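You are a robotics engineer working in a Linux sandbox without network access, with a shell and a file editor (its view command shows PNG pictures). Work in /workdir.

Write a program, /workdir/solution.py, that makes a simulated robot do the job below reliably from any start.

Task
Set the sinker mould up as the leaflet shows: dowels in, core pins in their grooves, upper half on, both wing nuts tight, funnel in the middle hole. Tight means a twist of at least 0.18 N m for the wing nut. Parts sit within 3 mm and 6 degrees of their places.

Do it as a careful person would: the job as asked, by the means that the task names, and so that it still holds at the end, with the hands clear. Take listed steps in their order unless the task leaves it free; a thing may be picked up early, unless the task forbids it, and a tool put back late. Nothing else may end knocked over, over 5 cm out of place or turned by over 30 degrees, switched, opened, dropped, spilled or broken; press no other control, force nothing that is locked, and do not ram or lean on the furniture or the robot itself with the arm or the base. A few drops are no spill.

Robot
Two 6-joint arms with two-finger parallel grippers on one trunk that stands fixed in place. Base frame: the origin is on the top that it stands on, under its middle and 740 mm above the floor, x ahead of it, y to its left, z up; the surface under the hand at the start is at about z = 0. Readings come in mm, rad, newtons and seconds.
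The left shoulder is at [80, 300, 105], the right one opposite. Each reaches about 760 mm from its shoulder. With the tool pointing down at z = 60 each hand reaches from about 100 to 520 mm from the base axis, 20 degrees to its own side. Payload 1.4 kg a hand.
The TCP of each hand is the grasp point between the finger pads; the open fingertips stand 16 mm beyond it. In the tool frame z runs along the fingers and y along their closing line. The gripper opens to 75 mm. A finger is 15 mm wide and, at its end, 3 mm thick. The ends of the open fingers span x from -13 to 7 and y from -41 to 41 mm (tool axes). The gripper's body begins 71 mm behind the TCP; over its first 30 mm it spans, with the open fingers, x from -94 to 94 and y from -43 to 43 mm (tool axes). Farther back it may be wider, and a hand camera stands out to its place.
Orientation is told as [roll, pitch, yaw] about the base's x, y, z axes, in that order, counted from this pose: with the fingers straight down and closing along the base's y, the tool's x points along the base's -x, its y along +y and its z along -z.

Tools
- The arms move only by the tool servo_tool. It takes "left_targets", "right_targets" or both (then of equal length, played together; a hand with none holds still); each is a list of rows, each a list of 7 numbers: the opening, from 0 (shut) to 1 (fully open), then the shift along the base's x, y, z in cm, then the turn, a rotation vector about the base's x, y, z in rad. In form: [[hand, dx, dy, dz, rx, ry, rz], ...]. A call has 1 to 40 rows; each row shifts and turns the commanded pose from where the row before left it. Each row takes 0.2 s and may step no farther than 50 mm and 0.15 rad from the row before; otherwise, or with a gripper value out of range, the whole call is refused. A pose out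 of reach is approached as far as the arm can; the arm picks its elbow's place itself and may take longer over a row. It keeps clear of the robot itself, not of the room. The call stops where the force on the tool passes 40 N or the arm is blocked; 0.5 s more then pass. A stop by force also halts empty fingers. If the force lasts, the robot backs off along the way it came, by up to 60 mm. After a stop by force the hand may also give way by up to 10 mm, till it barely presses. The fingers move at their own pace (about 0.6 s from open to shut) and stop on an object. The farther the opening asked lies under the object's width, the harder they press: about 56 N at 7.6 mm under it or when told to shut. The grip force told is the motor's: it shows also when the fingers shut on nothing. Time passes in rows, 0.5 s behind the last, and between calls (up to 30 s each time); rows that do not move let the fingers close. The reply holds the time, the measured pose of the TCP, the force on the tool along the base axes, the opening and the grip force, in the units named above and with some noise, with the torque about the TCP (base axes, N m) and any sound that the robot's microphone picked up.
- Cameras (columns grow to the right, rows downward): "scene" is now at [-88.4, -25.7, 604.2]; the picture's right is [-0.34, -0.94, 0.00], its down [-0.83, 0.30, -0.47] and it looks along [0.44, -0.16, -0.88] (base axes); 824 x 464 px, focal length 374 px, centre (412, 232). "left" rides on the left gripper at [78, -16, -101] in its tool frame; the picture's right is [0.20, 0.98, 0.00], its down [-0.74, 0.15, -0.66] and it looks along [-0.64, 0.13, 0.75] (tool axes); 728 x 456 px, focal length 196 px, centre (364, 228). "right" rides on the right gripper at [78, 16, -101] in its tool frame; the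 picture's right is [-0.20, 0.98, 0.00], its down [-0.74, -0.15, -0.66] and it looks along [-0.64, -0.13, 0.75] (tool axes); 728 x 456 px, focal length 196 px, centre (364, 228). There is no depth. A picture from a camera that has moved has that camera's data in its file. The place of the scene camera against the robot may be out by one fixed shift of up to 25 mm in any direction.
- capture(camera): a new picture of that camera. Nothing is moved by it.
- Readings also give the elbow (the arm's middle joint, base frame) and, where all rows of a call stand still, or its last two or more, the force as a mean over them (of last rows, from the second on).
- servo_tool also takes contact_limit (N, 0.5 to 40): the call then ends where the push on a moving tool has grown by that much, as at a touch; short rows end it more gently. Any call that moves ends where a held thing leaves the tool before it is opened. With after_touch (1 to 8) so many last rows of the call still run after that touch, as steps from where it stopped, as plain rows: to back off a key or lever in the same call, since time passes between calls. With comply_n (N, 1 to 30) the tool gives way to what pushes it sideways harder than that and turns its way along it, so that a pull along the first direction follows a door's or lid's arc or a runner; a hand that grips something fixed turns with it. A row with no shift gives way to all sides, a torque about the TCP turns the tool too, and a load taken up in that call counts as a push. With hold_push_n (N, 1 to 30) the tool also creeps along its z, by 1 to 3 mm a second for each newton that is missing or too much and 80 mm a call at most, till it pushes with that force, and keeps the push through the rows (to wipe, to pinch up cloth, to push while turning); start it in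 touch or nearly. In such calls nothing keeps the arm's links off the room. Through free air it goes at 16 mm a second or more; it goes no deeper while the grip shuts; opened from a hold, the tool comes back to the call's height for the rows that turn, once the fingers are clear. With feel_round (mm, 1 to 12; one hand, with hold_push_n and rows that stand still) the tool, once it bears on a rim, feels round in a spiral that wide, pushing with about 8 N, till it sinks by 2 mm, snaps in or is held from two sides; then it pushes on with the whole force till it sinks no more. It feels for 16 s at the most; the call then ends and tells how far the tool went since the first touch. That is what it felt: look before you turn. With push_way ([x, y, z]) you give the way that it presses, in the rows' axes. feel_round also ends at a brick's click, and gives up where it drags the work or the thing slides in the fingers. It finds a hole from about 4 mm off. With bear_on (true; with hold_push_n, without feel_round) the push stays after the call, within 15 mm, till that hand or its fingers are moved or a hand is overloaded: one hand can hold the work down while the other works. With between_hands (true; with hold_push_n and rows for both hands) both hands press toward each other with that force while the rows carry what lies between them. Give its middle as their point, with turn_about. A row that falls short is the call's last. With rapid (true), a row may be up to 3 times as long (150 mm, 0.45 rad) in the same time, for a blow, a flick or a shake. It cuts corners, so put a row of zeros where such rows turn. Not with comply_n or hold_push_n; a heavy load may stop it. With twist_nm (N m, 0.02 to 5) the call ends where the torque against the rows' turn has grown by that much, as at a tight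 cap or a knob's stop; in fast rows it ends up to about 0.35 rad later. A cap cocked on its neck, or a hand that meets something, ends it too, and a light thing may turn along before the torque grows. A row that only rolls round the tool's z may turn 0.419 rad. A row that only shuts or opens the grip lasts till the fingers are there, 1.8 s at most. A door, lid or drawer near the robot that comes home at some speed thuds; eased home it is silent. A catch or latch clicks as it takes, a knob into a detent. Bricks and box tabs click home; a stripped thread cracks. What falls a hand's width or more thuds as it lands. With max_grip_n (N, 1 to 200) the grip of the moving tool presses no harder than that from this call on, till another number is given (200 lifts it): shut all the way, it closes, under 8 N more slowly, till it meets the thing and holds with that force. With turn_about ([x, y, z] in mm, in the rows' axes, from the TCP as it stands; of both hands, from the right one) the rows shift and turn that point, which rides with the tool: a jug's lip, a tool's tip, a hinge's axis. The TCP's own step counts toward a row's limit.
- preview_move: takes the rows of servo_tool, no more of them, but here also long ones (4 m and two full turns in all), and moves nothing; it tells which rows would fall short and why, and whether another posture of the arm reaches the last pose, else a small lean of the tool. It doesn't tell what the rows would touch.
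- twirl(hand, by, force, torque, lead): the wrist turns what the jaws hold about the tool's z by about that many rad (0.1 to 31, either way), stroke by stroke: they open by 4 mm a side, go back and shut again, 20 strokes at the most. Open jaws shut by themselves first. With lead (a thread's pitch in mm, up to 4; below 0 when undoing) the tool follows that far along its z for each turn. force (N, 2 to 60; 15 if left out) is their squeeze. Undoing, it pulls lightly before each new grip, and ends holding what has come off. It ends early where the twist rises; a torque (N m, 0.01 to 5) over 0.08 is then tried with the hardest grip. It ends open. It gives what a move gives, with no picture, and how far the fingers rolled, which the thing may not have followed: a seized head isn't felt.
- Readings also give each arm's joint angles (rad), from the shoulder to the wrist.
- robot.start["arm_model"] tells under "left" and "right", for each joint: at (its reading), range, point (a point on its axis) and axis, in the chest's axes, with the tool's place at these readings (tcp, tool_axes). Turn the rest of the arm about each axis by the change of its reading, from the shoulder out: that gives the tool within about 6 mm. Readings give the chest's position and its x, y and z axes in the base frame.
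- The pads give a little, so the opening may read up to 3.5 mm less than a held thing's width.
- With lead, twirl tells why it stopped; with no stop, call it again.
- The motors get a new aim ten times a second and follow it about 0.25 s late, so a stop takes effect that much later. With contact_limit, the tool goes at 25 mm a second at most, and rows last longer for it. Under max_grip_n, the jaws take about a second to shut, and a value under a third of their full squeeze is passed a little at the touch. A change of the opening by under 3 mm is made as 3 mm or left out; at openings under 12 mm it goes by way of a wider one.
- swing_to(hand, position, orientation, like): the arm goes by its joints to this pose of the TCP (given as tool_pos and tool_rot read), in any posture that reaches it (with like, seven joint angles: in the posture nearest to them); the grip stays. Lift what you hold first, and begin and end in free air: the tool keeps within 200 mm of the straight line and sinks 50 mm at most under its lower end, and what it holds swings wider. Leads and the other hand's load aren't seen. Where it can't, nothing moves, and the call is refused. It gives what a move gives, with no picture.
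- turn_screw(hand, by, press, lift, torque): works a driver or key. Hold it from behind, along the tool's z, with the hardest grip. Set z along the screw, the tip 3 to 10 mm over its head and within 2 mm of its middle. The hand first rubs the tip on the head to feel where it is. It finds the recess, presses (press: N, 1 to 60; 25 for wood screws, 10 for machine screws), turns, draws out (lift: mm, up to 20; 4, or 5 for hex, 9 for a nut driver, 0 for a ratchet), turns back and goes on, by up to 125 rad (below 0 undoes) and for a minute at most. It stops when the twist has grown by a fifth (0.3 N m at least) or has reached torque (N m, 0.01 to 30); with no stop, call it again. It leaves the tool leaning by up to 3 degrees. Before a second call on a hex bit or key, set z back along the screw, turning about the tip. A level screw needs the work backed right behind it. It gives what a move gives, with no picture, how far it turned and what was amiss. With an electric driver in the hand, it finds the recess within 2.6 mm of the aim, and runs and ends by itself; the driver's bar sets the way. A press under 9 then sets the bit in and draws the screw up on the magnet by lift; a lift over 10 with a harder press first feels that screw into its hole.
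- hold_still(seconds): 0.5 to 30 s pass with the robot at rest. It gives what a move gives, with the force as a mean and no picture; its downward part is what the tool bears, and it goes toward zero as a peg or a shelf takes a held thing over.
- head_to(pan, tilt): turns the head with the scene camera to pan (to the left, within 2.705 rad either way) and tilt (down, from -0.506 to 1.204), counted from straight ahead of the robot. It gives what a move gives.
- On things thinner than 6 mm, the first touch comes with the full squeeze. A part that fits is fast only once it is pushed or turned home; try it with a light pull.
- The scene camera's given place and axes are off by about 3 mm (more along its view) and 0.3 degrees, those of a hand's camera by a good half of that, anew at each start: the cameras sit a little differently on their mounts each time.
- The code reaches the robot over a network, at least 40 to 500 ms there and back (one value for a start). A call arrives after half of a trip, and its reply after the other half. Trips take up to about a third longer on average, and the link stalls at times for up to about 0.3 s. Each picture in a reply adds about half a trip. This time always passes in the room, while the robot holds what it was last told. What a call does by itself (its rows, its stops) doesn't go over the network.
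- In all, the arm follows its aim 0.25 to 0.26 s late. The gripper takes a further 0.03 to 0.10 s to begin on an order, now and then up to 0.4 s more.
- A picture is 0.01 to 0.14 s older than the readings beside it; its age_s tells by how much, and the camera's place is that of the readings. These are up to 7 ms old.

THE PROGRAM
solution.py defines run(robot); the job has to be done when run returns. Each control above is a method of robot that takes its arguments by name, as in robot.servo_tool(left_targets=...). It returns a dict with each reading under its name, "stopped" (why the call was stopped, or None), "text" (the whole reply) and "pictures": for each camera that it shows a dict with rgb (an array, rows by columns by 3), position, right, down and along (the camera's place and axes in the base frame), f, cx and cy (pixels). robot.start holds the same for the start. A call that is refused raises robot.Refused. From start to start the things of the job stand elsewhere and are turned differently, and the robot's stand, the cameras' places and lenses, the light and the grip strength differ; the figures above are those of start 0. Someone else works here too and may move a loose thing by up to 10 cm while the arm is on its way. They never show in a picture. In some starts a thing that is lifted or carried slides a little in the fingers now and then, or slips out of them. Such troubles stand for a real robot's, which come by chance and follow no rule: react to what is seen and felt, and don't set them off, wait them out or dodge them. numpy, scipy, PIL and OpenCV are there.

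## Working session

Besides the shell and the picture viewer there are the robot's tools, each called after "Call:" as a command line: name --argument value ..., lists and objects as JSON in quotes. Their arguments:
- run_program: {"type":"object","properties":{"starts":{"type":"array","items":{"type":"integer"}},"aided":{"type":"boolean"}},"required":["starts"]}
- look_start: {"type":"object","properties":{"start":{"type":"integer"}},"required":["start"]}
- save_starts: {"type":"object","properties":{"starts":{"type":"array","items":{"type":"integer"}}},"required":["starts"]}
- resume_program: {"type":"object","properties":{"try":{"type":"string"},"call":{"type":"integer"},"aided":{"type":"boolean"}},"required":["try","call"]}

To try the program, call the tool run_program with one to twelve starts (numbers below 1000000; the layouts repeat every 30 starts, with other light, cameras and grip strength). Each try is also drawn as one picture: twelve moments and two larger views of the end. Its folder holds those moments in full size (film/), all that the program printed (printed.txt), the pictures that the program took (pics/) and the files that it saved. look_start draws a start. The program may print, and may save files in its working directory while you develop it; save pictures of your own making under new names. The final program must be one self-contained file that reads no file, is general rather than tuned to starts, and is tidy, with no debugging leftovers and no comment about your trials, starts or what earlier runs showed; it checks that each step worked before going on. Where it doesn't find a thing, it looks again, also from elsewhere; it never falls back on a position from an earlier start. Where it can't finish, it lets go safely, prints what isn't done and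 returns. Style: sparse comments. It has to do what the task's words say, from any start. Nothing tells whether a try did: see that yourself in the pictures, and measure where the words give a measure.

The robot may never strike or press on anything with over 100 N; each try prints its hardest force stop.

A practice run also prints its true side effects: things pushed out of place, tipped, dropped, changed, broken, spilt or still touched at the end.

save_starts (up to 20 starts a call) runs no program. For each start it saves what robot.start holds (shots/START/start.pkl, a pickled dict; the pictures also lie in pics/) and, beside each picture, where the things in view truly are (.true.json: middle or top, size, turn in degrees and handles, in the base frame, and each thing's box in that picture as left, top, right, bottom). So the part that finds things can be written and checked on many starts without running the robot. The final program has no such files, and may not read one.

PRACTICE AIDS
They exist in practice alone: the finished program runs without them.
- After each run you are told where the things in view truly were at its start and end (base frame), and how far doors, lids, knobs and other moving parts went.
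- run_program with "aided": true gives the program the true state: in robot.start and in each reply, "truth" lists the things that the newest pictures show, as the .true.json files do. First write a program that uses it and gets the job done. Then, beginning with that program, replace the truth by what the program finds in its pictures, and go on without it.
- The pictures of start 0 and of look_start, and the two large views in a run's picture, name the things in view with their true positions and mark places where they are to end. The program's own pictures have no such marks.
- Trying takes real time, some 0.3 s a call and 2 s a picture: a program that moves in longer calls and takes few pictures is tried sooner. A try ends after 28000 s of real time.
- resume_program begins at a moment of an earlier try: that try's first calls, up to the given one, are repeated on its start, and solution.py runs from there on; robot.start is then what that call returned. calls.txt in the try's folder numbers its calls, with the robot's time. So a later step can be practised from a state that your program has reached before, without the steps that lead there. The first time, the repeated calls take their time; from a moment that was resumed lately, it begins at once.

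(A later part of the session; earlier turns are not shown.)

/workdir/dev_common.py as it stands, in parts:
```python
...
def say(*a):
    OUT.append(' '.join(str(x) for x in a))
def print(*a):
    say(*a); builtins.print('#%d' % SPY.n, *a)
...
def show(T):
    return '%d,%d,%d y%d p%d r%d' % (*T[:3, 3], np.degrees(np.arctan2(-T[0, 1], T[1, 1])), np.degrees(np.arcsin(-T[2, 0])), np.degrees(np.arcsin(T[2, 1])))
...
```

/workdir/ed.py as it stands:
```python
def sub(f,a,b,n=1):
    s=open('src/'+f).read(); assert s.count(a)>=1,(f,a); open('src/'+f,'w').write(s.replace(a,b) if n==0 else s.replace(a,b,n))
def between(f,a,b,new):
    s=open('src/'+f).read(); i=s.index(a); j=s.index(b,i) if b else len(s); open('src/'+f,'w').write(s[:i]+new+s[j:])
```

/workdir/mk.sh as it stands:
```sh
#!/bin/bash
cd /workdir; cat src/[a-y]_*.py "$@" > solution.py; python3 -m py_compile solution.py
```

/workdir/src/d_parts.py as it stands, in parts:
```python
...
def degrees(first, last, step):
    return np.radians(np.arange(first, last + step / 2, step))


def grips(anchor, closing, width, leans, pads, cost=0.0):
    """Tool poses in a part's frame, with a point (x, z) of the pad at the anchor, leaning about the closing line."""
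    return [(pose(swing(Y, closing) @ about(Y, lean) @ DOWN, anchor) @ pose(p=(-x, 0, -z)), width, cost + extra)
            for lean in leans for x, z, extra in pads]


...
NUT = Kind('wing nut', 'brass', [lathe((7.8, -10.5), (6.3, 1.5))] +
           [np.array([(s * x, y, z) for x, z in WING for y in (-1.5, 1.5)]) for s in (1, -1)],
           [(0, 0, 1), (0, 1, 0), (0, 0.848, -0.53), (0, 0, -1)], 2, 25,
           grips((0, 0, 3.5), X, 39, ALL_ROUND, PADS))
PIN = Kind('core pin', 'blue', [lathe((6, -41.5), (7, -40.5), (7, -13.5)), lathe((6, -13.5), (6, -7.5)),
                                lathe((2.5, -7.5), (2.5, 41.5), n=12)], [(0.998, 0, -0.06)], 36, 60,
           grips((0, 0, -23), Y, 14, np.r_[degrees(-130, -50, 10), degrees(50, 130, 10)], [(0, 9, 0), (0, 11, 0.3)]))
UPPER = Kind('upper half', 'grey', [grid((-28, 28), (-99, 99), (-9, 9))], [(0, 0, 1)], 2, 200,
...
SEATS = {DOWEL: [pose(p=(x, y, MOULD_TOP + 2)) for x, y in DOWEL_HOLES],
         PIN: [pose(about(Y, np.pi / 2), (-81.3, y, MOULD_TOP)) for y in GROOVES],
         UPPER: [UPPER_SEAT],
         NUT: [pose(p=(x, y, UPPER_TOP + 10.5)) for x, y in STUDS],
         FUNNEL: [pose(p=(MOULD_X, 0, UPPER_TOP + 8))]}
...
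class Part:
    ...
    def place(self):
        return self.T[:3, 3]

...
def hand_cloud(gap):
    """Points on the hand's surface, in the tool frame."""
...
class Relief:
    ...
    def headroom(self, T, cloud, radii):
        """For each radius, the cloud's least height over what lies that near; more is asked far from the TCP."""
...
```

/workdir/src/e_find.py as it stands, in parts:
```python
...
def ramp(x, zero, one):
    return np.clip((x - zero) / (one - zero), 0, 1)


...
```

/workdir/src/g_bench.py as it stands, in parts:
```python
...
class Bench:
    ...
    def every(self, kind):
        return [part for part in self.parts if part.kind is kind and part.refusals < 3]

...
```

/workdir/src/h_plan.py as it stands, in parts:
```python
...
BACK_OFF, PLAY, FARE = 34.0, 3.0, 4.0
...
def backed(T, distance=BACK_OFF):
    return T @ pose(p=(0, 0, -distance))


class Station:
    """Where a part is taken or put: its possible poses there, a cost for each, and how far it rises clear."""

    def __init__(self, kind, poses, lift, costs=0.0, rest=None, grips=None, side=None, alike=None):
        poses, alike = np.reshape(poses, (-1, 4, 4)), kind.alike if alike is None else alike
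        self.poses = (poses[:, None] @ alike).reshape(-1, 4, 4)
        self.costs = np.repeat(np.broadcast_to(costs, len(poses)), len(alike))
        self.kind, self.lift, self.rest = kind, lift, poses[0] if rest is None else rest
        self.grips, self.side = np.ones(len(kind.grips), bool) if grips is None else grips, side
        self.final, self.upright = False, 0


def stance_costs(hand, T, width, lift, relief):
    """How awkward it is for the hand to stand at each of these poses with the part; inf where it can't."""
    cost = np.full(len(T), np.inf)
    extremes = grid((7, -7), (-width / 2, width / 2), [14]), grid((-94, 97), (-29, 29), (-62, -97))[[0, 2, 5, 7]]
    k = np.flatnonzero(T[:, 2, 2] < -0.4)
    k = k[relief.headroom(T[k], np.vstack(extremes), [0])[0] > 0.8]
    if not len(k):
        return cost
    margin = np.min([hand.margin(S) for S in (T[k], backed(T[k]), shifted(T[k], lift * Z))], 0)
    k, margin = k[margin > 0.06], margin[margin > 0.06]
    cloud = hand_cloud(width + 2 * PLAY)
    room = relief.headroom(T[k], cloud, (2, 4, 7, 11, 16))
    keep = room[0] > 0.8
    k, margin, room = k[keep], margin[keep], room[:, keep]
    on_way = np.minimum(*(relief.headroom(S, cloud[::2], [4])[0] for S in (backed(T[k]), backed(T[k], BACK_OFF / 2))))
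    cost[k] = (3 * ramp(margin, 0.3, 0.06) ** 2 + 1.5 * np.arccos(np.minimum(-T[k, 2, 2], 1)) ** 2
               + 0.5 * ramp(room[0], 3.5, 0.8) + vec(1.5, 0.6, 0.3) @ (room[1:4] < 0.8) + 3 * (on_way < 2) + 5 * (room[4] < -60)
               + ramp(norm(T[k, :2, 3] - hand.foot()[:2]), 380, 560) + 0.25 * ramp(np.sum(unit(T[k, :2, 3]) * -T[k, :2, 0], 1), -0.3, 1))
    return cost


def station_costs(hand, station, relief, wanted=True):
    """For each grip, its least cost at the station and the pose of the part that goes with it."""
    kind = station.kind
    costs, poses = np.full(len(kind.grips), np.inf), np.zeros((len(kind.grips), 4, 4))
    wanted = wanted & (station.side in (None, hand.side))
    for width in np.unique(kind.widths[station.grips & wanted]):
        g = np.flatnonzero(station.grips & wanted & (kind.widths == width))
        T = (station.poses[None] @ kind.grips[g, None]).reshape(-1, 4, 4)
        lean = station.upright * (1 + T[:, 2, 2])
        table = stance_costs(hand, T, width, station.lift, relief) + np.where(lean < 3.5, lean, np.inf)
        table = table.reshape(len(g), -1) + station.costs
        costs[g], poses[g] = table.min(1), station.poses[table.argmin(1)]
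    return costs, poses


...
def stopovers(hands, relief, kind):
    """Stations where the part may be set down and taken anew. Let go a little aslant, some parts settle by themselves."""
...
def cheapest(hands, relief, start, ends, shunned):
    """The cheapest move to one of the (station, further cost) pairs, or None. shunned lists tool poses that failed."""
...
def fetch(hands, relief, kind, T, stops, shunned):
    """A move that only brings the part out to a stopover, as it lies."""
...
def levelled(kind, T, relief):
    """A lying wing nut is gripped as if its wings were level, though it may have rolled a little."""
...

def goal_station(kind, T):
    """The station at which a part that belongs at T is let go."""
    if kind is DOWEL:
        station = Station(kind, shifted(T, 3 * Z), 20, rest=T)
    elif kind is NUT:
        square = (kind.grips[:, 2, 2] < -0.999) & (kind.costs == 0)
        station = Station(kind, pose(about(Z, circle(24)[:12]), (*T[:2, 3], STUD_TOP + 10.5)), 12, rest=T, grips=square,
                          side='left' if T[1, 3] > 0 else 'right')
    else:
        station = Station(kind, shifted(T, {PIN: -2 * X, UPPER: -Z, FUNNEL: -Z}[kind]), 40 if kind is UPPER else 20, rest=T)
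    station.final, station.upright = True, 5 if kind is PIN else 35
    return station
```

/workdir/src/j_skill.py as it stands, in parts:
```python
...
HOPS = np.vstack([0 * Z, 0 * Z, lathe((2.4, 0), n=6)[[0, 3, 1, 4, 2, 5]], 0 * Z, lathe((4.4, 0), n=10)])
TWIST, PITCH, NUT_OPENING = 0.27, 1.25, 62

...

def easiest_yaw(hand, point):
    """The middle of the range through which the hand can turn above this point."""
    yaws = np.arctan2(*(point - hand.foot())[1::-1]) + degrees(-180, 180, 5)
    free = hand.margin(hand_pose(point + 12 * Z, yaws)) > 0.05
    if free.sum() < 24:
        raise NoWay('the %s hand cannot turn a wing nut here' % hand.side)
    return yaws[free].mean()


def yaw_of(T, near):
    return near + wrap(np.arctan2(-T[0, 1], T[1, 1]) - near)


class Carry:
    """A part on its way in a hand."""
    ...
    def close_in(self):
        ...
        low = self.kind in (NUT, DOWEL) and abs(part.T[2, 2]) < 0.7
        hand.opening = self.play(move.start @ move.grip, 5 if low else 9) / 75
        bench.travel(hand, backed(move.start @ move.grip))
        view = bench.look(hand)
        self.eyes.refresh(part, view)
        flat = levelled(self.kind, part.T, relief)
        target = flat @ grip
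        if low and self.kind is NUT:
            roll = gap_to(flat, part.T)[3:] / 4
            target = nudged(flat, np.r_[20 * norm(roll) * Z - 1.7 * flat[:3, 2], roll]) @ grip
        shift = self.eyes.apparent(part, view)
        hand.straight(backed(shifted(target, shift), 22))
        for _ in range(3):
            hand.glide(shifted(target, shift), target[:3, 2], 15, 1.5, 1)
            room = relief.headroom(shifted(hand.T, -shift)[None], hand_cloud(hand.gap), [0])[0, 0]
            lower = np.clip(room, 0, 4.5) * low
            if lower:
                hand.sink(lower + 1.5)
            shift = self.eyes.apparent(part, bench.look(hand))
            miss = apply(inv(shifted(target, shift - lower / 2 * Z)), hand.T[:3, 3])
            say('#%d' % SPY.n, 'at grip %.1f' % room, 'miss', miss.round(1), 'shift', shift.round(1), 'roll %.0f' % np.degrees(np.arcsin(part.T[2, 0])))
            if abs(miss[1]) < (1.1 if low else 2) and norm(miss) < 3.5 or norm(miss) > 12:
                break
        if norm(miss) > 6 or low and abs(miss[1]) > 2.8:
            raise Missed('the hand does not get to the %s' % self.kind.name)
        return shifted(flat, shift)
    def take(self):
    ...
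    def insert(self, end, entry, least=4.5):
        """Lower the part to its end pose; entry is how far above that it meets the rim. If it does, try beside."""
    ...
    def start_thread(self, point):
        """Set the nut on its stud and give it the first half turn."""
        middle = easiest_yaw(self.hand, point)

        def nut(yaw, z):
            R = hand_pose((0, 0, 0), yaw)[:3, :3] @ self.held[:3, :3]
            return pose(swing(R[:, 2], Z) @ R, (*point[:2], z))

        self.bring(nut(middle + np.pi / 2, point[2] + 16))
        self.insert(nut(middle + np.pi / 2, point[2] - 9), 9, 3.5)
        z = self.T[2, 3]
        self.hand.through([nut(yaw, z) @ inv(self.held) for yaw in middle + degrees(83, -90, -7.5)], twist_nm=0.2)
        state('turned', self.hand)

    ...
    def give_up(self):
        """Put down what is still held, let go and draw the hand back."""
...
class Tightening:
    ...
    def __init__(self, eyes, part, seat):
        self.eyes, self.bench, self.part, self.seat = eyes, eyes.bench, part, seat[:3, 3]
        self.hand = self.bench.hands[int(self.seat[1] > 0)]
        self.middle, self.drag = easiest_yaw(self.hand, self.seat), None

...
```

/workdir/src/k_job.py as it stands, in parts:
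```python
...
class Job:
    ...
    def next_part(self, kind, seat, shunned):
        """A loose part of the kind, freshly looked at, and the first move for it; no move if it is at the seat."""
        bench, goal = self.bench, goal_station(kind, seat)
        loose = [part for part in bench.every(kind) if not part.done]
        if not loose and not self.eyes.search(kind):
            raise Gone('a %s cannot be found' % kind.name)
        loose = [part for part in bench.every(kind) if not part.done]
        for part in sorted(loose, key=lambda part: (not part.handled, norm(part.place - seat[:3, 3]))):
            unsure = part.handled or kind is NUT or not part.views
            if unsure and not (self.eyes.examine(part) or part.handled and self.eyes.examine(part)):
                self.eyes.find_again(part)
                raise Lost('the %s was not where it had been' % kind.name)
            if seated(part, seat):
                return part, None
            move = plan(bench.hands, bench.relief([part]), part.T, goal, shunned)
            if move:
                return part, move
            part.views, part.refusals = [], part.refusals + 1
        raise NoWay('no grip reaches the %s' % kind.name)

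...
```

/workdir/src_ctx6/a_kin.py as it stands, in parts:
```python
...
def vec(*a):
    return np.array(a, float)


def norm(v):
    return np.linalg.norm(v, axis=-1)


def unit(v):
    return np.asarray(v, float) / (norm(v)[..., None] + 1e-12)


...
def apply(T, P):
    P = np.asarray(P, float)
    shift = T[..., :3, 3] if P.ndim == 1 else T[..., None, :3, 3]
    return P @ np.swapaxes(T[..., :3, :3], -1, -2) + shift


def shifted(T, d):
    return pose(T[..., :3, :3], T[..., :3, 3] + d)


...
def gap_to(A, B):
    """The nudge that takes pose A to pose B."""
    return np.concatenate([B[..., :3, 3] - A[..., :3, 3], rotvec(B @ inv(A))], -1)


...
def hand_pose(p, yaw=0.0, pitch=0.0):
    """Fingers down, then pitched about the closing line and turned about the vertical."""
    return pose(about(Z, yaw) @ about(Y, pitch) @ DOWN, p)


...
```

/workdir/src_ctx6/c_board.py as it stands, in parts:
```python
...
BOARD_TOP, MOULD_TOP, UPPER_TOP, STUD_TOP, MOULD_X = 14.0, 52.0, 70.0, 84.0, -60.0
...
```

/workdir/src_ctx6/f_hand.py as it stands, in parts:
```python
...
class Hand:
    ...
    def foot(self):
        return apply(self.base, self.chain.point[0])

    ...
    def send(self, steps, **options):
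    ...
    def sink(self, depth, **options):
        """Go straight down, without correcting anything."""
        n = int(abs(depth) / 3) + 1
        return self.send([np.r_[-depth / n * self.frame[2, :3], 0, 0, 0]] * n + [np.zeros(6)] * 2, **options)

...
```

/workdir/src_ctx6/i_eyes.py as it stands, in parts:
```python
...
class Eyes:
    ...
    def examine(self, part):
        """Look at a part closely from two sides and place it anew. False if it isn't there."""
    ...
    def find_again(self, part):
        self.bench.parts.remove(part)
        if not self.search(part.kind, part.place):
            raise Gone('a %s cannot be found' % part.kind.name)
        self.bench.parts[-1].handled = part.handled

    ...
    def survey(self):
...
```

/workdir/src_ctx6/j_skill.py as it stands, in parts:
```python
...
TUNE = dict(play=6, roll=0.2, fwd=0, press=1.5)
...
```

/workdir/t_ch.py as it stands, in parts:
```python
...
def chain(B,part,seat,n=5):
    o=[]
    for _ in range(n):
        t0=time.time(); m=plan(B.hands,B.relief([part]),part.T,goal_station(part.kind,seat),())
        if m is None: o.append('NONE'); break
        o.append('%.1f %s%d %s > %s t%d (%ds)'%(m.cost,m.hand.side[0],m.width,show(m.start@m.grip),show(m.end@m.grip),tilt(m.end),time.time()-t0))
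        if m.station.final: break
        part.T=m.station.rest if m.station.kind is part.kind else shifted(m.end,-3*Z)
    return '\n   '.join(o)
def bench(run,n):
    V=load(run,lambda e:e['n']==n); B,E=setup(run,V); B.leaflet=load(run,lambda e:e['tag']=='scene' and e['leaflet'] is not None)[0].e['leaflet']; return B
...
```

```bash
cd /workdir && python3 - <<'EOF'
import sys; sys.path.insert(0, '/workdir')
from ed import *
sub('d_parts.py', """           grips((0, 0, -23), Y, 14, np.r_[degrees(-130, -50, 10), degrees(50, 130, 10)], [(0, 9, 0), (0, 11, 0.3)]))""",
"""           [grip for z, cost in ((-23, 0), (-20.5, 0.3)) for grip in grips(
               (0, 0, z), Y, 14, np.r_[degrees(-130, -50, 10), degrees(50, 130, 10)], [(0, 9, 0), (0, 11, 0.3)], cost)])""")
between('h_plan.py', "    margin = np.min([hand.margin(S)", "def station_costs", """    margin = np.min([hand.margin(T[k]), hand.margin(shifted(T[k], lift * Z)) + 0.02, hand.margin(backed(T[k])) + 0.04], 0)
    k, margin = k[margin > 0.06], margin[margin > 0.06]
    cloud = hand_cloud(width + 2 * PLAY)
    room = relief.headroom(T[k], cloud, (2, 4, 7, 11, 16))
    keep = room[0] > 0.8
    k, margin, room = k[keep], margin[keep], room[:, keep]
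    T, outward = T[k], (T[k, :3, 3] - hand.foot()) * (1, 1, 0)
    on_way = np.minimum(*(relief.headroom(S, cloud[::2], [4])[0] for S in (backed(T), backed(T, BACK_OFF / 2))))
    shoulder = hand.foot() * (1, 1, 0) + 20 * unit(outward) + 90 * Z
    to_shoulder = norm((apply(T, cloud[cloud[:, 2] < -60][::3]) - shoulder[:, None]) * (1, 1, 0.5)).min(-1)
    reach = 3 * ramp(margin, 0.3, 0.06) ** 2 + ramp(norm(outward), 380, 560) + 5 * ramp(to_shoulder, 88, 68)
    tight = 0.5 * ramp(room[0], 3.5, 0.8) + vec(1.5, 0.6, 0.3) @ (room[1:4] < 0.8) + 3 * (on_way < 2) + 5 * (room[4] < -60)
    facing_away = ramp(np.sum(unit(T[:, :2, 3]) * -T[:, :2, 0], 1), -0.3, 1)
    cost[k] = reach + tight + 1.5 * np.arccos(np.minimum(-T[:, 2, 2], 1)) ** 2 + 0.25 * facing_away
    return cost


""")
sub('h_plan.py', "rest=None, grips=None, side=None, alike=None", "rest=None, grips=None, hands=None, alike=None")
sub('h_plan.py', "self.grips, self.side = np.ones(len(kind.grips), bool) if grips is None else grips, side", "self.grips, self.hands = np.ones(len(kind.grips), bool) if grips is None else grips, hands")
sub('h_plan.py', "wanted = wanted & (station.side in (None, hand.side))", "wanted = wanted & (station.hands is None or hand in station.hands)")
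sub('h_plan.py', "def goal_station(kind, T):", '''def free_yaws(hand, stud):
    """The headings that the hand can take above a stud."""
    yaws = np.arctan2(*(stud - hand.foot())[1::-1]) + degrees(-180, 180, 5)
    return yaws[hand.margin(hand_pose((*stud[:2], STUD_TOP + 30), yaws)) > 0.05]


def turners(hands, stud):
    """The hands that can give a wing nut half a turn on this stud."""
    counts = [len(free_yaws(hand, stud)) for hand in hands]
    return [hand for hand, count in zip(hands, counts) if count >= min(42, max(counts))]


def goal_station(hands, kind, T):''')
sub('h_plan.py', "side='left' if T[1, 3] > 0 else 'right')", "hands=turners(hands, T[:3, 3]))")
between('j_skill.py', "def easiest_yaw", "def yaw_of", "")
sub('j_skill.py', "middle = easiest_yaw(self.hand, point)", "middle = free_yaws(self.hand, point).mean()")
sub('j_skill.py', """        self.hand = self.bench.hands[int(self.seat[1] > 0)]
        self.middle, self.drag = easiest_yaw(self.hand, self.seat), None""", """        self.hand = min(turners(self.bench.hands, self.seat), key=lambda hand: norm(hand.foot() - self.seat))
        self.middle, self.drag = free_yaws(self.hand, self.seat).mean(), None""")
sub('k_job.py', "goal_station(kind, seat)", "goal_station(self.bench.hands, kind, seat)")
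sub('j_skill.py', "roll = gap_to(flat, part.T)[3:] / 4", "roll = gap_to(flat, part.T)[3:] * TUNE['roll']")
sub('j_skill.py', "hand.sink(lower + 1.5)", "hand.sink(lower + TUNE['press'])")
sub('j_skill.py', "TWIST, PITCH,", "TUNE = dict(roll=0.25, press=1.5)\nTWIST, PITCH,")
EOF
sed -i 's/goal_station(part.kind,seat)/goal_station(B.hands,part.kind,seat)/' t_ch.py
cat > dev_exp11.py <<'EOF'
CAP = 900
def _run(robot):
    job = Job(robot); eyes, bench = job.eyes, job.bench
    eyes.survey()
    rng = np.random.default_rng(int(abs(bench.parts[-1].place[0]) * 1000))
    lean = np.degrees(np.arccos(-NUT.grips[:, 2, 2]))
    nut = max(bench.every(NUT), key=lambda p: -norm(p.place[:2] - (60, -240)))
    for trial in range(50):
        carry = None
        try:
            if not eyes.examine(nut):
                eyes.find_again(nut); nut = bench.parts[-1]
            relief = bench.relief([nut])
            stops = [(put, re) for put, re in stopovers(bench.hands, relief, NUT) if abs(put.rest[2, 2]) < .1 and put.rest[2, 3] < 50 and put.rest[0, 3] > -100]
            mask = (lean > 50) & (lean < 77) & (np.sign(NUT.grips[:, 0, 2]) == rng.choice([-1, 1]))
            ends = []
            for put, re in stops:
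                if rng.random() < .5 and np.isfinite(station_costs(bench.hands[0], re, relief, (lean > 50) & (lean < 62))[0]).sum() > 1:
                    ends.append((re, rng.uniform(0, 1.5)))
            T = levelled(NUT, nut.T, relief)
            move = cheapest(bench.hands[:1], relief, Station(NUT, T, 20, grips=mask), ends, ()) if abs(T[2, 2]) < .01 else None
            test = move is not None
            TUNE.update(roll=rng.choice([.25, .6, .9]), press=rng.choice([1.5, 4]))
            NUT.force = int(rng.choice([15, 25, 55]))
            if not test:
                TUNE.update(roll=.25, press=1.5); NUT.force = 25
                move = cheapest(bench.hands[:1], relief, Station(NUT, T, 20), ends, ()) or cheapest(bench.hands, relief, Station(NUT, T, 20), [(p, rng.uniform(0, 1)) for p, _ in stops], ()) or fetch(bench.hands, relief, NUT, nut.T, [(p, 0) for p, _ in stops], ())
            say('PLAN', 'TEST' if test else 'wing nut', '%.1f' % move.cost, move.hand.side, move.width, show(move.start @ move.grip), '->', show(move.end @ move.grip), *TUNE.values(), NUT.force)
            carry = Carry(eyes, nut, move)
            carry.take()
            if test:
                h, gaps = carry.hand, [carry.hand.gap]
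                for k in range(2):
                    ok = h.send([np.r_[0, 0, 4 * s, 0, 0, 0.08 * s] for s in [1, 1, -1, -1] * 10]); gaps.append(h.gap)
                    if not ok: break
                say('GAPS', gaps)
            carry.put()
        except Trouble as trouble:
            say('Setback', trouble)
            if carry: carry.give_up()
EOF
./mk.sh dev_common.py dev_exp11.py; cat > t_a5.py <<'EOF'
exec(open('t_ch.py').read().split('\nif __name__')[0])
B=bench('031_start56',465); print([(h.side,[len(free_yaws(h,s[:3,3])) for s in SEATS[NUT]]) for h in B.hands])
for p,s in zip(B.every(NUT),SEATS[NUT]): print(p.place,chain(B,p,s))
B=bench('031_start44',248); p=max(B.every(PIN),key=lambda p:p.place[0]+p.place[1]); p.T[0,3]=40.4; print(p.place,chain(B,p,SEATS[PIN][3]))
EOF
python3 t_a5.py
```

```text
[('right', [32, 0]), ('left', [49, 49])]
[  52.22 -241.67   28.2 ] 10.4 r39 52,-239,38 y90 p-4 r0 > -211,-150,20 y30 p14 r0 t0 (3s)
   5.9 l39 -210,-150,21 y30 p0 r0 > -60,-85,105 y60 p0 r0 t0 (0s)
[  17.81 -303.92    7.78] 13.5 r39 22,-303,17 y0 p-7 r0 > -63,-38,91 y60 p62 r0 t19 (2s)
   5.1 l39 -60,-32,91 y60 p0 r0 > -60,85,105 y-119 p0 r0 t0 (0s)
[ 40.4  210.18  28.44] 8.6 l14 15,209,36 y0 p29 r0 > -108,49,59 y0 p29 r0 t90 (0s)
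```

Call:
run_program --starts '[64,66,67,71,76,83,84]' --aided true

```text
start 64: the program ran to its end; ended at 1450 s after 900 calls; force stops 0; side effects: none; picture: runs/033_start64/film.png
truly, at the start (base frame, mm): core pin middle [267.0, 210.0, 28.0], turned -90.0 degrees; core pin middle [267.0, 160.0, 28.0], turned -90.0 degrees; core pin middle [382.0, 210.0, 28.0], turned -90.0 degrees; core pin middle [382.0, 160.0, 28.0], turned -90.0 degrees; steel dowel middle [500.0, -238.0, 14.0], turned -174.0 degrees; steel dowel middle [313.0, -242.0, 28.0], turned -21.0 degrees; upper mould half middle [405.0, 0.0, 30.0], turned -90.0 degrees; pouring funnel middle [281.0, -290.0, 19.0], turned 173.0 degrees; wing nut middle [479.0, -115.0, 22.0], turned -89.0 degrees; wing nut middle [416.0, -234.0, 22.0], turned -8.0 degrees; casting board middle [340.0, 0.0, 14.0], turned -90.0 degrees; sinker mould middle [266.0, 0.0, 49.0], turned -90.0 degrees; mould leaflet middle [618.0, 25.0, 133.0], turned -92.0 degrees
truly, at the end (base frame, mm): core pin middle [268.0, 210.0, 28.0], turned -90.0 degrees; core pin middle [268.0, 160.0, 28.0], turned -90.0 degrees; core pin middle [383.0, 210.0, 28.0], turned -90.0 degrees; core pin middle [383.0, 160.0, 28.0], turned -90.0 degrees; steel dowel middle [500.0, -238.0, 14.0], turned -174.0 degrees; steel dowel middle [313.0, -242.0, 28.0], turned -21.0 degrees; upper mould half middle [405.0, 0.0, 30.0], turned -90.0 degrees; pouring funnel middle [281.0, -290.0, 19.0], turned 173.0 degrees; wing nut middle [479.0, -117.0, 22.0], turned -89.0 degrees; wing nut middle [422.0, -239.0, 22.0], turned 1.0 degrees; casting board middle [340.0, 0.0, 14.0], turned -90.0 degrees; sinker mould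 middle [266.0, 0.0, 49.0], turned -90.0 degrees; mould leaflet middle [618.0, 25.0, 133.0], turned -92.0 degrees
#901 cap

start 66: the program ran to its end; ended at 1492 s after 900 calls; force stops 0; side effects: none; picture: runs/033_start66/film.png
truly, at the start (base frame, mm): core pin middle [267.0, 210.0, 28.0], turned -90.0 degrees; core pin middle [267.0, 160.0, 28.0], turned -90.0 degrees; core pin middle [382.0, 210.0, 28.0], turned -90.0 degrees; core pin middle [382.0, 160.0, 28.0], turned -90.0 degrees; steel dowel middle [165.0, -206.0, 14.0], turned 103.0 degrees; steel dowel middle [373.0, -284.0, 14.0], turned -7.0 degrees; upper mould half middle [405.0, 0.0, 30.0], turned -90.0 degrees; pouring funnel middle [296.0, -251.0, 33.0], turned 177.0 degrees; wing nut middle [475.0, -176.0, 22.0], turned -136.0 degrees; wing nut middle [486.0, -112.0, 22.0], turned -86.0 degrees; casting board middle [340.0, 0.0, 14.0], turned -90.0 degrees; sinker mould middle [266.0, 0.0, 49.0], turned -90.0 degrees; mould leaflet middle [618.0, -1.0, 133.0], turned -90.0 degrees
truly, at the end (base frame, mm): core pin middle [268.0, 210.0, 28.0], turned -90.0 degrees; core pin middle [268.0, 160.0, 28.0], turned -90.0 degrees; core pin middle [383.0, 210.0, 28.0], turned -90.0 degrees; core pin middle [383.0, 160.0, 28.0], turned -90.0 degrees; steel dowel middle [165.0, -206.0, 14.0], turned 103.0 degrees; steel dowel middle [373.0, -284.0, 14.0], turned -7.0 degrees; upper mould half middle [405.0, 0.0, 30.0], turned -90.0 degrees; pouring funnel middle [296.0, -251.0, 33.0], turned 177.0 degrees; wing nut middle [399.0, -242.0, 22.0], turned -178.0 degrees; wing nut middle [487.0, -112.0, 22.0], turned -86.0 degrees; casting board middle [340.0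, 0.0, 14.0], turned -90.0 degrees; sinker mould middle [266.0, 0.0, 49.0], turned -90.0 degrees; mould leaflet middle [618.0, -1.0, 133.0], turned -90.0 degrees
#901 cap

start 67: the program ran to its end; ended at 1354 s after 900 calls; force stops 0; side effects: wing nut1 is still touched; picture: runs/033_start67/film.png
truly, at the start (base frame, mm): core pin middle [217.0, 210.0, 28.0], turned -90.0 degrees; core pin middle [217.0, 160.0, 28.0], turned -90.0 degrees; core pin middle [332.0, 210.0, 28.0], turned -90.0 degrees; core pin middle [332.0, 160.0, 28.0], turned -90.0 degrees; steel dowel middle [428.0, -215.0, 28.0], turned 57.0 degrees; steel dowel middle [340.0, -278.0, 14.0], turned -35.0 degrees; upper mould half middle [355.0, 0.0, 30.0], turned -90.0 degrees; pouring funnel middle [279.0, -316.0, 19.0], turned 69.0 degrees; wing nut middle [241.0, -238.0, 22.0], turned -145.0 degrees; wing nut middle [300.0, -174.0, 22.0], turned -176.0 degrees; mould leaflet middle [569.0, -16.0, 133.0], turned -88.0 degrees; casting board middle [290.0, 0.0, 14.0], turned -90.0 degrees; sinker mould middle [216.0, 0.0, 49.0], turned -90.0 degrees
truly, at the end (base frame, mm): core pin middle [217.0, 210.0, 28.0], turned -90.0 degrees; core pin middle [217.0, 160.0, 28.0], turned -90.0 degrees; core pin middle [332.0, 210.0, 28.0], turned -90.0 degrees; core pin middle [332.0, 160.0, 28.0], turned -90.0 degrees; steel dowel middle [428.0, -215.0, 28.0], turned 57.0 degrees; steel dowel middle [340.0, -278.0, 14.0], turned -35.0 degrees; upper mould half middle [355.0, 0.0, 30.0], turned -90.0 degrees; pouring funnel middle [279.0, -316.0, 19.0], turned 69.0 degrees; wing nut middle [239.0, -240.0, 22.0], turned -145.0 degrees; wing nut middle [419.0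, -342.0, 20.0], turned -176.0 degrees; mould leaflet middle [569.0, -16.0, 133.0], turned -88.0 degrees; casting board middle [290.0, 0.0, 14.0], turned -90.0 degrees; sinker mould middle [216.0, 0.0, 49.0], turned -90.0 degrees
#901 cap

start 71: the program ran to its end; ended at 1465 s after 900 calls; force stops 0; side effects: wing nut1 is still touched; picture: runs/033_start71/film.png
truly, at the start (base frame, mm): core pin middle [267.0, 210.0, 28.0], turned -90.0 degrees; core pin middle [267.0, 160.0, 28.0], turned -90.0 degrees; core pin middle [382.0, 210.0, 28.0], turned -90.0 degrees; core pin middle [382.0, 160.0, 28.0], turned -90.0 degrees; steel dowel middle [502.0, -104.0, 14.0], turned 44.0 degrees; steel dowel middle [339.0, -324.0, 14.0], turned -171.0 degrees; upper mould half middle [405.0, 0.0, 30.0], turned -90.0 degrees; pouring funnel middle [433.0, -141.0, 33.0], turned 126.0 degrees; wing nut middle [297.0, -306.0, 8.0], turned -109.0 degrees; wing nut middle [466.0, -244.0, 22.0], turned -18.0 degrees; casting board middle [340.0, 0.0, 14.0], turned -90.0 degrees; sinker mould middle [266.0, 0.0, 49.0], turned -90.0 degrees; mould leaflet middle [623.0, 4.0, 133.0], turned -90.0 degrees
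truly, at the end (base frame, mm): core pin middle [268.0, 210.0, 28.0], turned -90.0 degrees; core pin middle [268.0, 160.0, 28.0], turned -90.0 degrees; core pin middle [383.0, 210.0, 28.0], turned -90.0 degrees; core pin middle [383.0, 160.0, 28.0], turned -90.0 degrees; steel dowel middle [502.0, -104.0, 14.0], turned 44.0 degrees; steel dowel middle [339.0, -324.0, 14.0], turned -171.0 degrees; upper mould half middle [405.0, 0.0, 30.0], turned -90.0 degrees; pouring funnel middle [433.0, -141.0, 33.0], turned 126.0 degrees; wing nut middle [238.0, -325.0, 8.0], turned -95.0 degrees; wing nut middle [372.0, -242.0, 22.0], turned 28.0 degrees; casting board middle [340.0, 0.0, 14.0], turned -90.0 degrees; sinker mould middle [266.0, 0.0, 49.0], turned -90.0 degrees; mould leaflet middle [623.0, 4.0, 133.0], turned -90.0 degrees
#901 cap

start 76: the program ran to its end; ended at 1265 s after 900 calls; force stops 0; side effects: wing nut0 is still touched; picture: runs/033_start76/film.png
truly, at the start (base frame, mm): core pin middle [267.0, 210.0, 28.0], turned -90.0 degrees; core pin middle [267.0, 160.0, 28.0], turned -90.0 degrees; core pin middle [382.0, 210.0, 28.0], turned -90.0 degrees; core pin middle [382.0, 160.0, 28.0], turned -90.0 degrees; steel dowel middle [467.0, -212.0, 28.0], turned -19.0 degrees; steel dowel middle [170.0, -204.0, 14.0], turned 160.0 degrees; upper mould half middle [405.0, 0.0, 30.0], turned -90.0 degrees; pouring funnel middle [268.0, -295.0, 19.0], turned -71.0 degrees; wing nut middle [464.0, -129.0, 22.0], turned -47.0 degrees; wing nut middle [176.0, -123.0, 8.0], turned -77.0 degrees; mould leaflet middle [609.0, -57.0, 133.0], turned -89.0 degrees; casting board middle [340.0, 0.0, 14.0], turned -90.0 degrees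; sinker mould middle [266.0, 0.0, 49.0], turned -90.0 degrees
truly, at the end (base frame, mm): core pin middle [268.0, 210.0, 28.0], turned -90.0 degrees; core pin middle [268.0, 160.0, 28.0], turned -90.0 degrees; core pin middle [383.0, 210.0, 28.0], turned -90.0 degrees; core pin middle [383.0, 160.0, 28.0], turned -90.0 degrees; steel dowel middle [467.0, -212.0, 28.0], turned -19.0 degrees; steel dowel middle [170.0, -204.0, 14.0], turned 160.0 degrees; upper mould half middle [405.0, 0.0, 30.0], turned -90.0 degrees; pouring funnel middle [268.0, -374.0, 15.0], turned -50.0 degrees; wing nut middle [368.0, -242.0, 35.0], turned -94.0 degrees; wing nut middle [176.0, -123.0, 8.0], turned -77.0 degrees; casting board middle [340.0, 0.0, 14.0], turned -90.0 degrees; sinker mould middle [266.0, 0.0, 49.0], turned -90.0 degrees; mould leaflet middle [609.0, -57.0, 133.0], turned -89.0 degrees
#901 cap

start 83: the program ran to its end; ended at 1405 s after 900 calls; force stops 0; side effects: none; picture: runs/033_start83/film.png
truly, at the start (base frame, mm): core pin middle [267.0, 210.0, 28.0], turned -90.0 degrees; core pin middle [267.0, 160.0, 28.0], turned -90.0 degrees; core pin middle [382.0, 210.0, 28.0], turned -90.0 degrees; core pin middle [382.0, 160.0, 28.0], turned -90.0 degrees; steel dowel middle [210.0, -177.0, 28.0], turned -174.0 degrees; steel dowel middle [408.0, -279.0, 14.0], turned 94.0 degrees; upper mould half middle [405.0, 0.0, 30.0], turned -90.0 degrees; pouring funnel middle [168.0, -198.0, 19.0], turned 81.0 degrees; wing nut middle [367.0, -219.0, 22.0], turned -94.0 degrees; wing nut middle [268.0, -290.0, 8.0], turned 120.0 degrees; casting board middle [340.0, 0.0, 14.0], turned -90.0 degrees; sinker mould middle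 [266.0, 0.0, 49.0], turned -90.0 degrees; mould leaflet middle [612.0, -3.0, 133.0], turned -90.0 degrees
truly, at the end (base frame, mm): core pin middle [268.0, 210.0, 28.0], turned -90.0 degrees; core pin middle [268.0, 160.0, 28.0], turned -90.0 degrees; core pin middle [383.0, 210.0, 28.0], turned -90.0 degrees; core pin middle [383.0, 160.0, 28.0], turned -90.0 degrees; steel dowel middle [210.0, -177.0, 28.0], turned -174.0 degrees; steel dowel middle [408.0, -279.0, 14.0], turned 94.0 degrees; upper mould half middle [405.0, 0.0, 30.0], turned -90.0 degrees; pouring funnel middle [168.0, -198.0, 19.0], turned 81.0 degrees; wing nut middle [299.0, -339.0, 8.0], turned 148.0 degrees; wing nut middle [268.0, -290.0, 8.0], turned 120.0 degrees; casting board middle [340.0, 0.0, 14.0], turned -90.0 degrees; sinker mould middle [266.0, 0.0, 49.0], turned -90.0 degrees
#901 cap

start 84: the program ran to its end; ended at 1690 s after 900 calls; force stops 0; side effects: wing nut1 is still touched; picture: runs/033_start84/film.png
truly, at the start (base frame, mm): core pin middle [267.0, 210.0, 28.0], turned -90.0 degrees; core pin middle [267.0, 160.0, 28.0], turned -90.0 degrees; core pin middle [382.0, 210.0, 28.0], turned -90.0 degrees; core pin middle [382.0, 160.0, 28.0], turned -90.0 degrees; steel dowel middle [183.0, -224.0, 14.0], turned -148.0 degrees; steel dowel middle [256.0, -308.0, 14.0], turned -114.0 degrees; upper mould half middle [405.0, 0.0, 30.0], turned -90.0 degrees; pouring funnel middle [343.0, -217.0, 33.0], turned -34.0 degrees; wing nut middle [476.0, -161.0, 22.0], turned -42.0 degrees; wing nut middle [409.0, -293.0, 8.0], turned -90.0 degrees; casting board middle [340.0, 0.0, 14.0], turned -90.0 degrees; sinker mould middle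 [266.0, 0.0, 49.0], turned -90.0 degrees; mould leaflet middle [620.0, 0.0, 133.0], turned -90.0 degrees
truly, at the end (base frame, mm): core pin middle [268.0, 210.0, 28.0], turned -90.0 degrees; core pin middle [268.0, 160.0, 28.0], turned -90.0 degrees; core pin middle [383.0, 210.0, 28.0], turned -90.0 degrees; core pin middle [383.0, 160.0, 28.0], turned -90.0 degrees; steel dowel middle [183.0, -224.0, 14.0], turned -148.0 degrees; steel dowel middle [256.0, -308.0, 14.0], turned -114.0 degrees; upper mould half middle [405.0, 0.0, 30.0], turned -90.0 degrees; pouring funnel middle [343.0, -217.0, 33.0], turned -34.0 degrees; wing nut middle [474.0, -160.0, 22.0], turned -43.0 degrees; wing nut middle [411.0, -238.0, 35.0], turned 4.0 degrees; casting board middle [340.0, 0.0, 14.0], turned -90.0 degrees; sinker mould middle [266.0, 0.0, 49.0], turned -90.0 degrees; mould leaflet middle [620.0, 0.0, 133.0], turned -90.0 degrees
#901 cap
```

```bash
cd /workdir; ls; ls runs | tail -20; cat mk.sh; cat dev_exp11.py
```

```text
G.pkl
G2.pkl
__pycache__
ba0.py
ba1.py
ba2.py
dev_common.py
dev_exp1.py
dev_exp10.py
dev_exp11.py
dev_exp12.py
dev_exp2.py
dev_exp3.py
dev_exp4.py
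dev_exp5.py
dev_exp6.py
dev_exp7.py
dev_exp8.py
dev_exp9.py
dev_sab.py
ed.py
em.py
f.sh
fing.py
lib.py
mk.sh
mont.py
o.png
pics
reg.pkl
runs
sh.sh
shots
solution.py
src
src_ctx5
src_ctx6
src_old
start0
t_a.py
t_a1.py
t_a2.py
t_a3.py
t_a4.py
t_a5.py
t_c.py
t_c2.py
t_ch.py
t_d.py
t_d2.py
t_e.py
t_f.py
t_g.py
t_gs.py
t_h.py
t_kin.py
t_p.py
t_pl.py
t_s2.py
t_s3.py
t_sc.py
t_scene.py
t_sh.py
t_sl.py
t_st.py
t_up.py
t_v.py
t_x.py
030_start38
030_start40
030_start41
030_start51
030_start61
031_start44
031_start46
031_start49
031_start53
031_start54
031_start56
031_start57
032_start54
033_start64
033_start66
033_start67
033_start71
033_start76
033_start83
033_start84
#!/bin/bash
cd /workdir; cat src/[a-y]_*.py "$@" > solution.py; python3 -m py_compile solution.py
CAP = 900
def _run(robot):
    job = Job(robot); eyes, bench = job.eyes, job.bench
    eyes.survey()
    rng = np.random.default_rng(int(abs(bench.parts[-1].place[0]) * 1000))
    lean = np.degrees(np.arccos(-NUT.grips[:, 2, 2]))
    nut = max(bench.every(NUT), key=lambda p: -norm(p.place[:2] - (60, -240)))
    for trial in range(50):
        carry = None
        try:
            if not eyes.examine(nut):
                eyes.find_again(nut); nut = bench.parts[-1]
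            relief = bench.relief([nut])
            stops = [(put, re) for put, re in stopovers(bench.hands, relief, NUT) if abs(put.rest[2, 2]) < .1 and put.rest[2, 3] < 50 and put.rest[0, 3] > -100]
            mask = (lean > 50) & (lean < 77) & (np.sign(NUT.grips[:, 0, 2]) == rng.choice([-1, 1]))
            ends = []
            for put, re in stops:
                if rng.random() < .5 and np.isfinite(station_costs(bench.hands[0], re, relief, (lean > 50) & (lean < 62))[0]).sum() > 1:
                    ends.append((re, rng.uniform(0, 1.5)))
            T = levelled(NUT, nut.T, relief)
            move = cheapest(bench.hands[:1], relief, Station(NUT, T, 20, grips=mask), ends, ()) if abs(T[2, 2]) < .01 else None
            test = move is not None
            TUNE.update(roll=rng.choice([.25, .6, .9]), press=rng.choice([1.5, 4]))
            NUT.force = int(rng.choice([15, 25, 55]))
            if not test:
                TUNE.update(roll=.25, press=1.5); NUT.force = 25
                move = cheapest(bench.hands[:1], relief, Station(NUT, T, 20), ends, ()) or cheapest(bench.hands, relief, Station(NUT, T, 20), [(p, rng.uniform(0, 1)) for p, _ in stops], ()) or fetch(bench.hands, relief, NUT, nut.T, [(p, 0) for p, _ in stops], ())
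            say('PLAN', 'TEST' if test else 'wing nut', '%.1f' % move.cost, move.hand.side, move.width, show(move.start @ move.grip), '->', show(move.end @ move.grip), *TUNE.values(), NUT.force)
            carry = Carry(eyes, nut, move)
            carry.take()
            if test:
                h, gaps = carry.hand, [carry.hand.gap]
                for k in range(2):
                    ok = h.send([np.r_[0, 0, 4 * s, 0, 0, 0.08 * s] for s in [1, 1, -1, -1] * 10]); gaps.append(h.gap)
                    if not ok: break
                say('GAPS', gaps)
            carry.put()
        except Trouble as trouble:
            say('Setback', trouble)
            if carry: carry.give_up()
```

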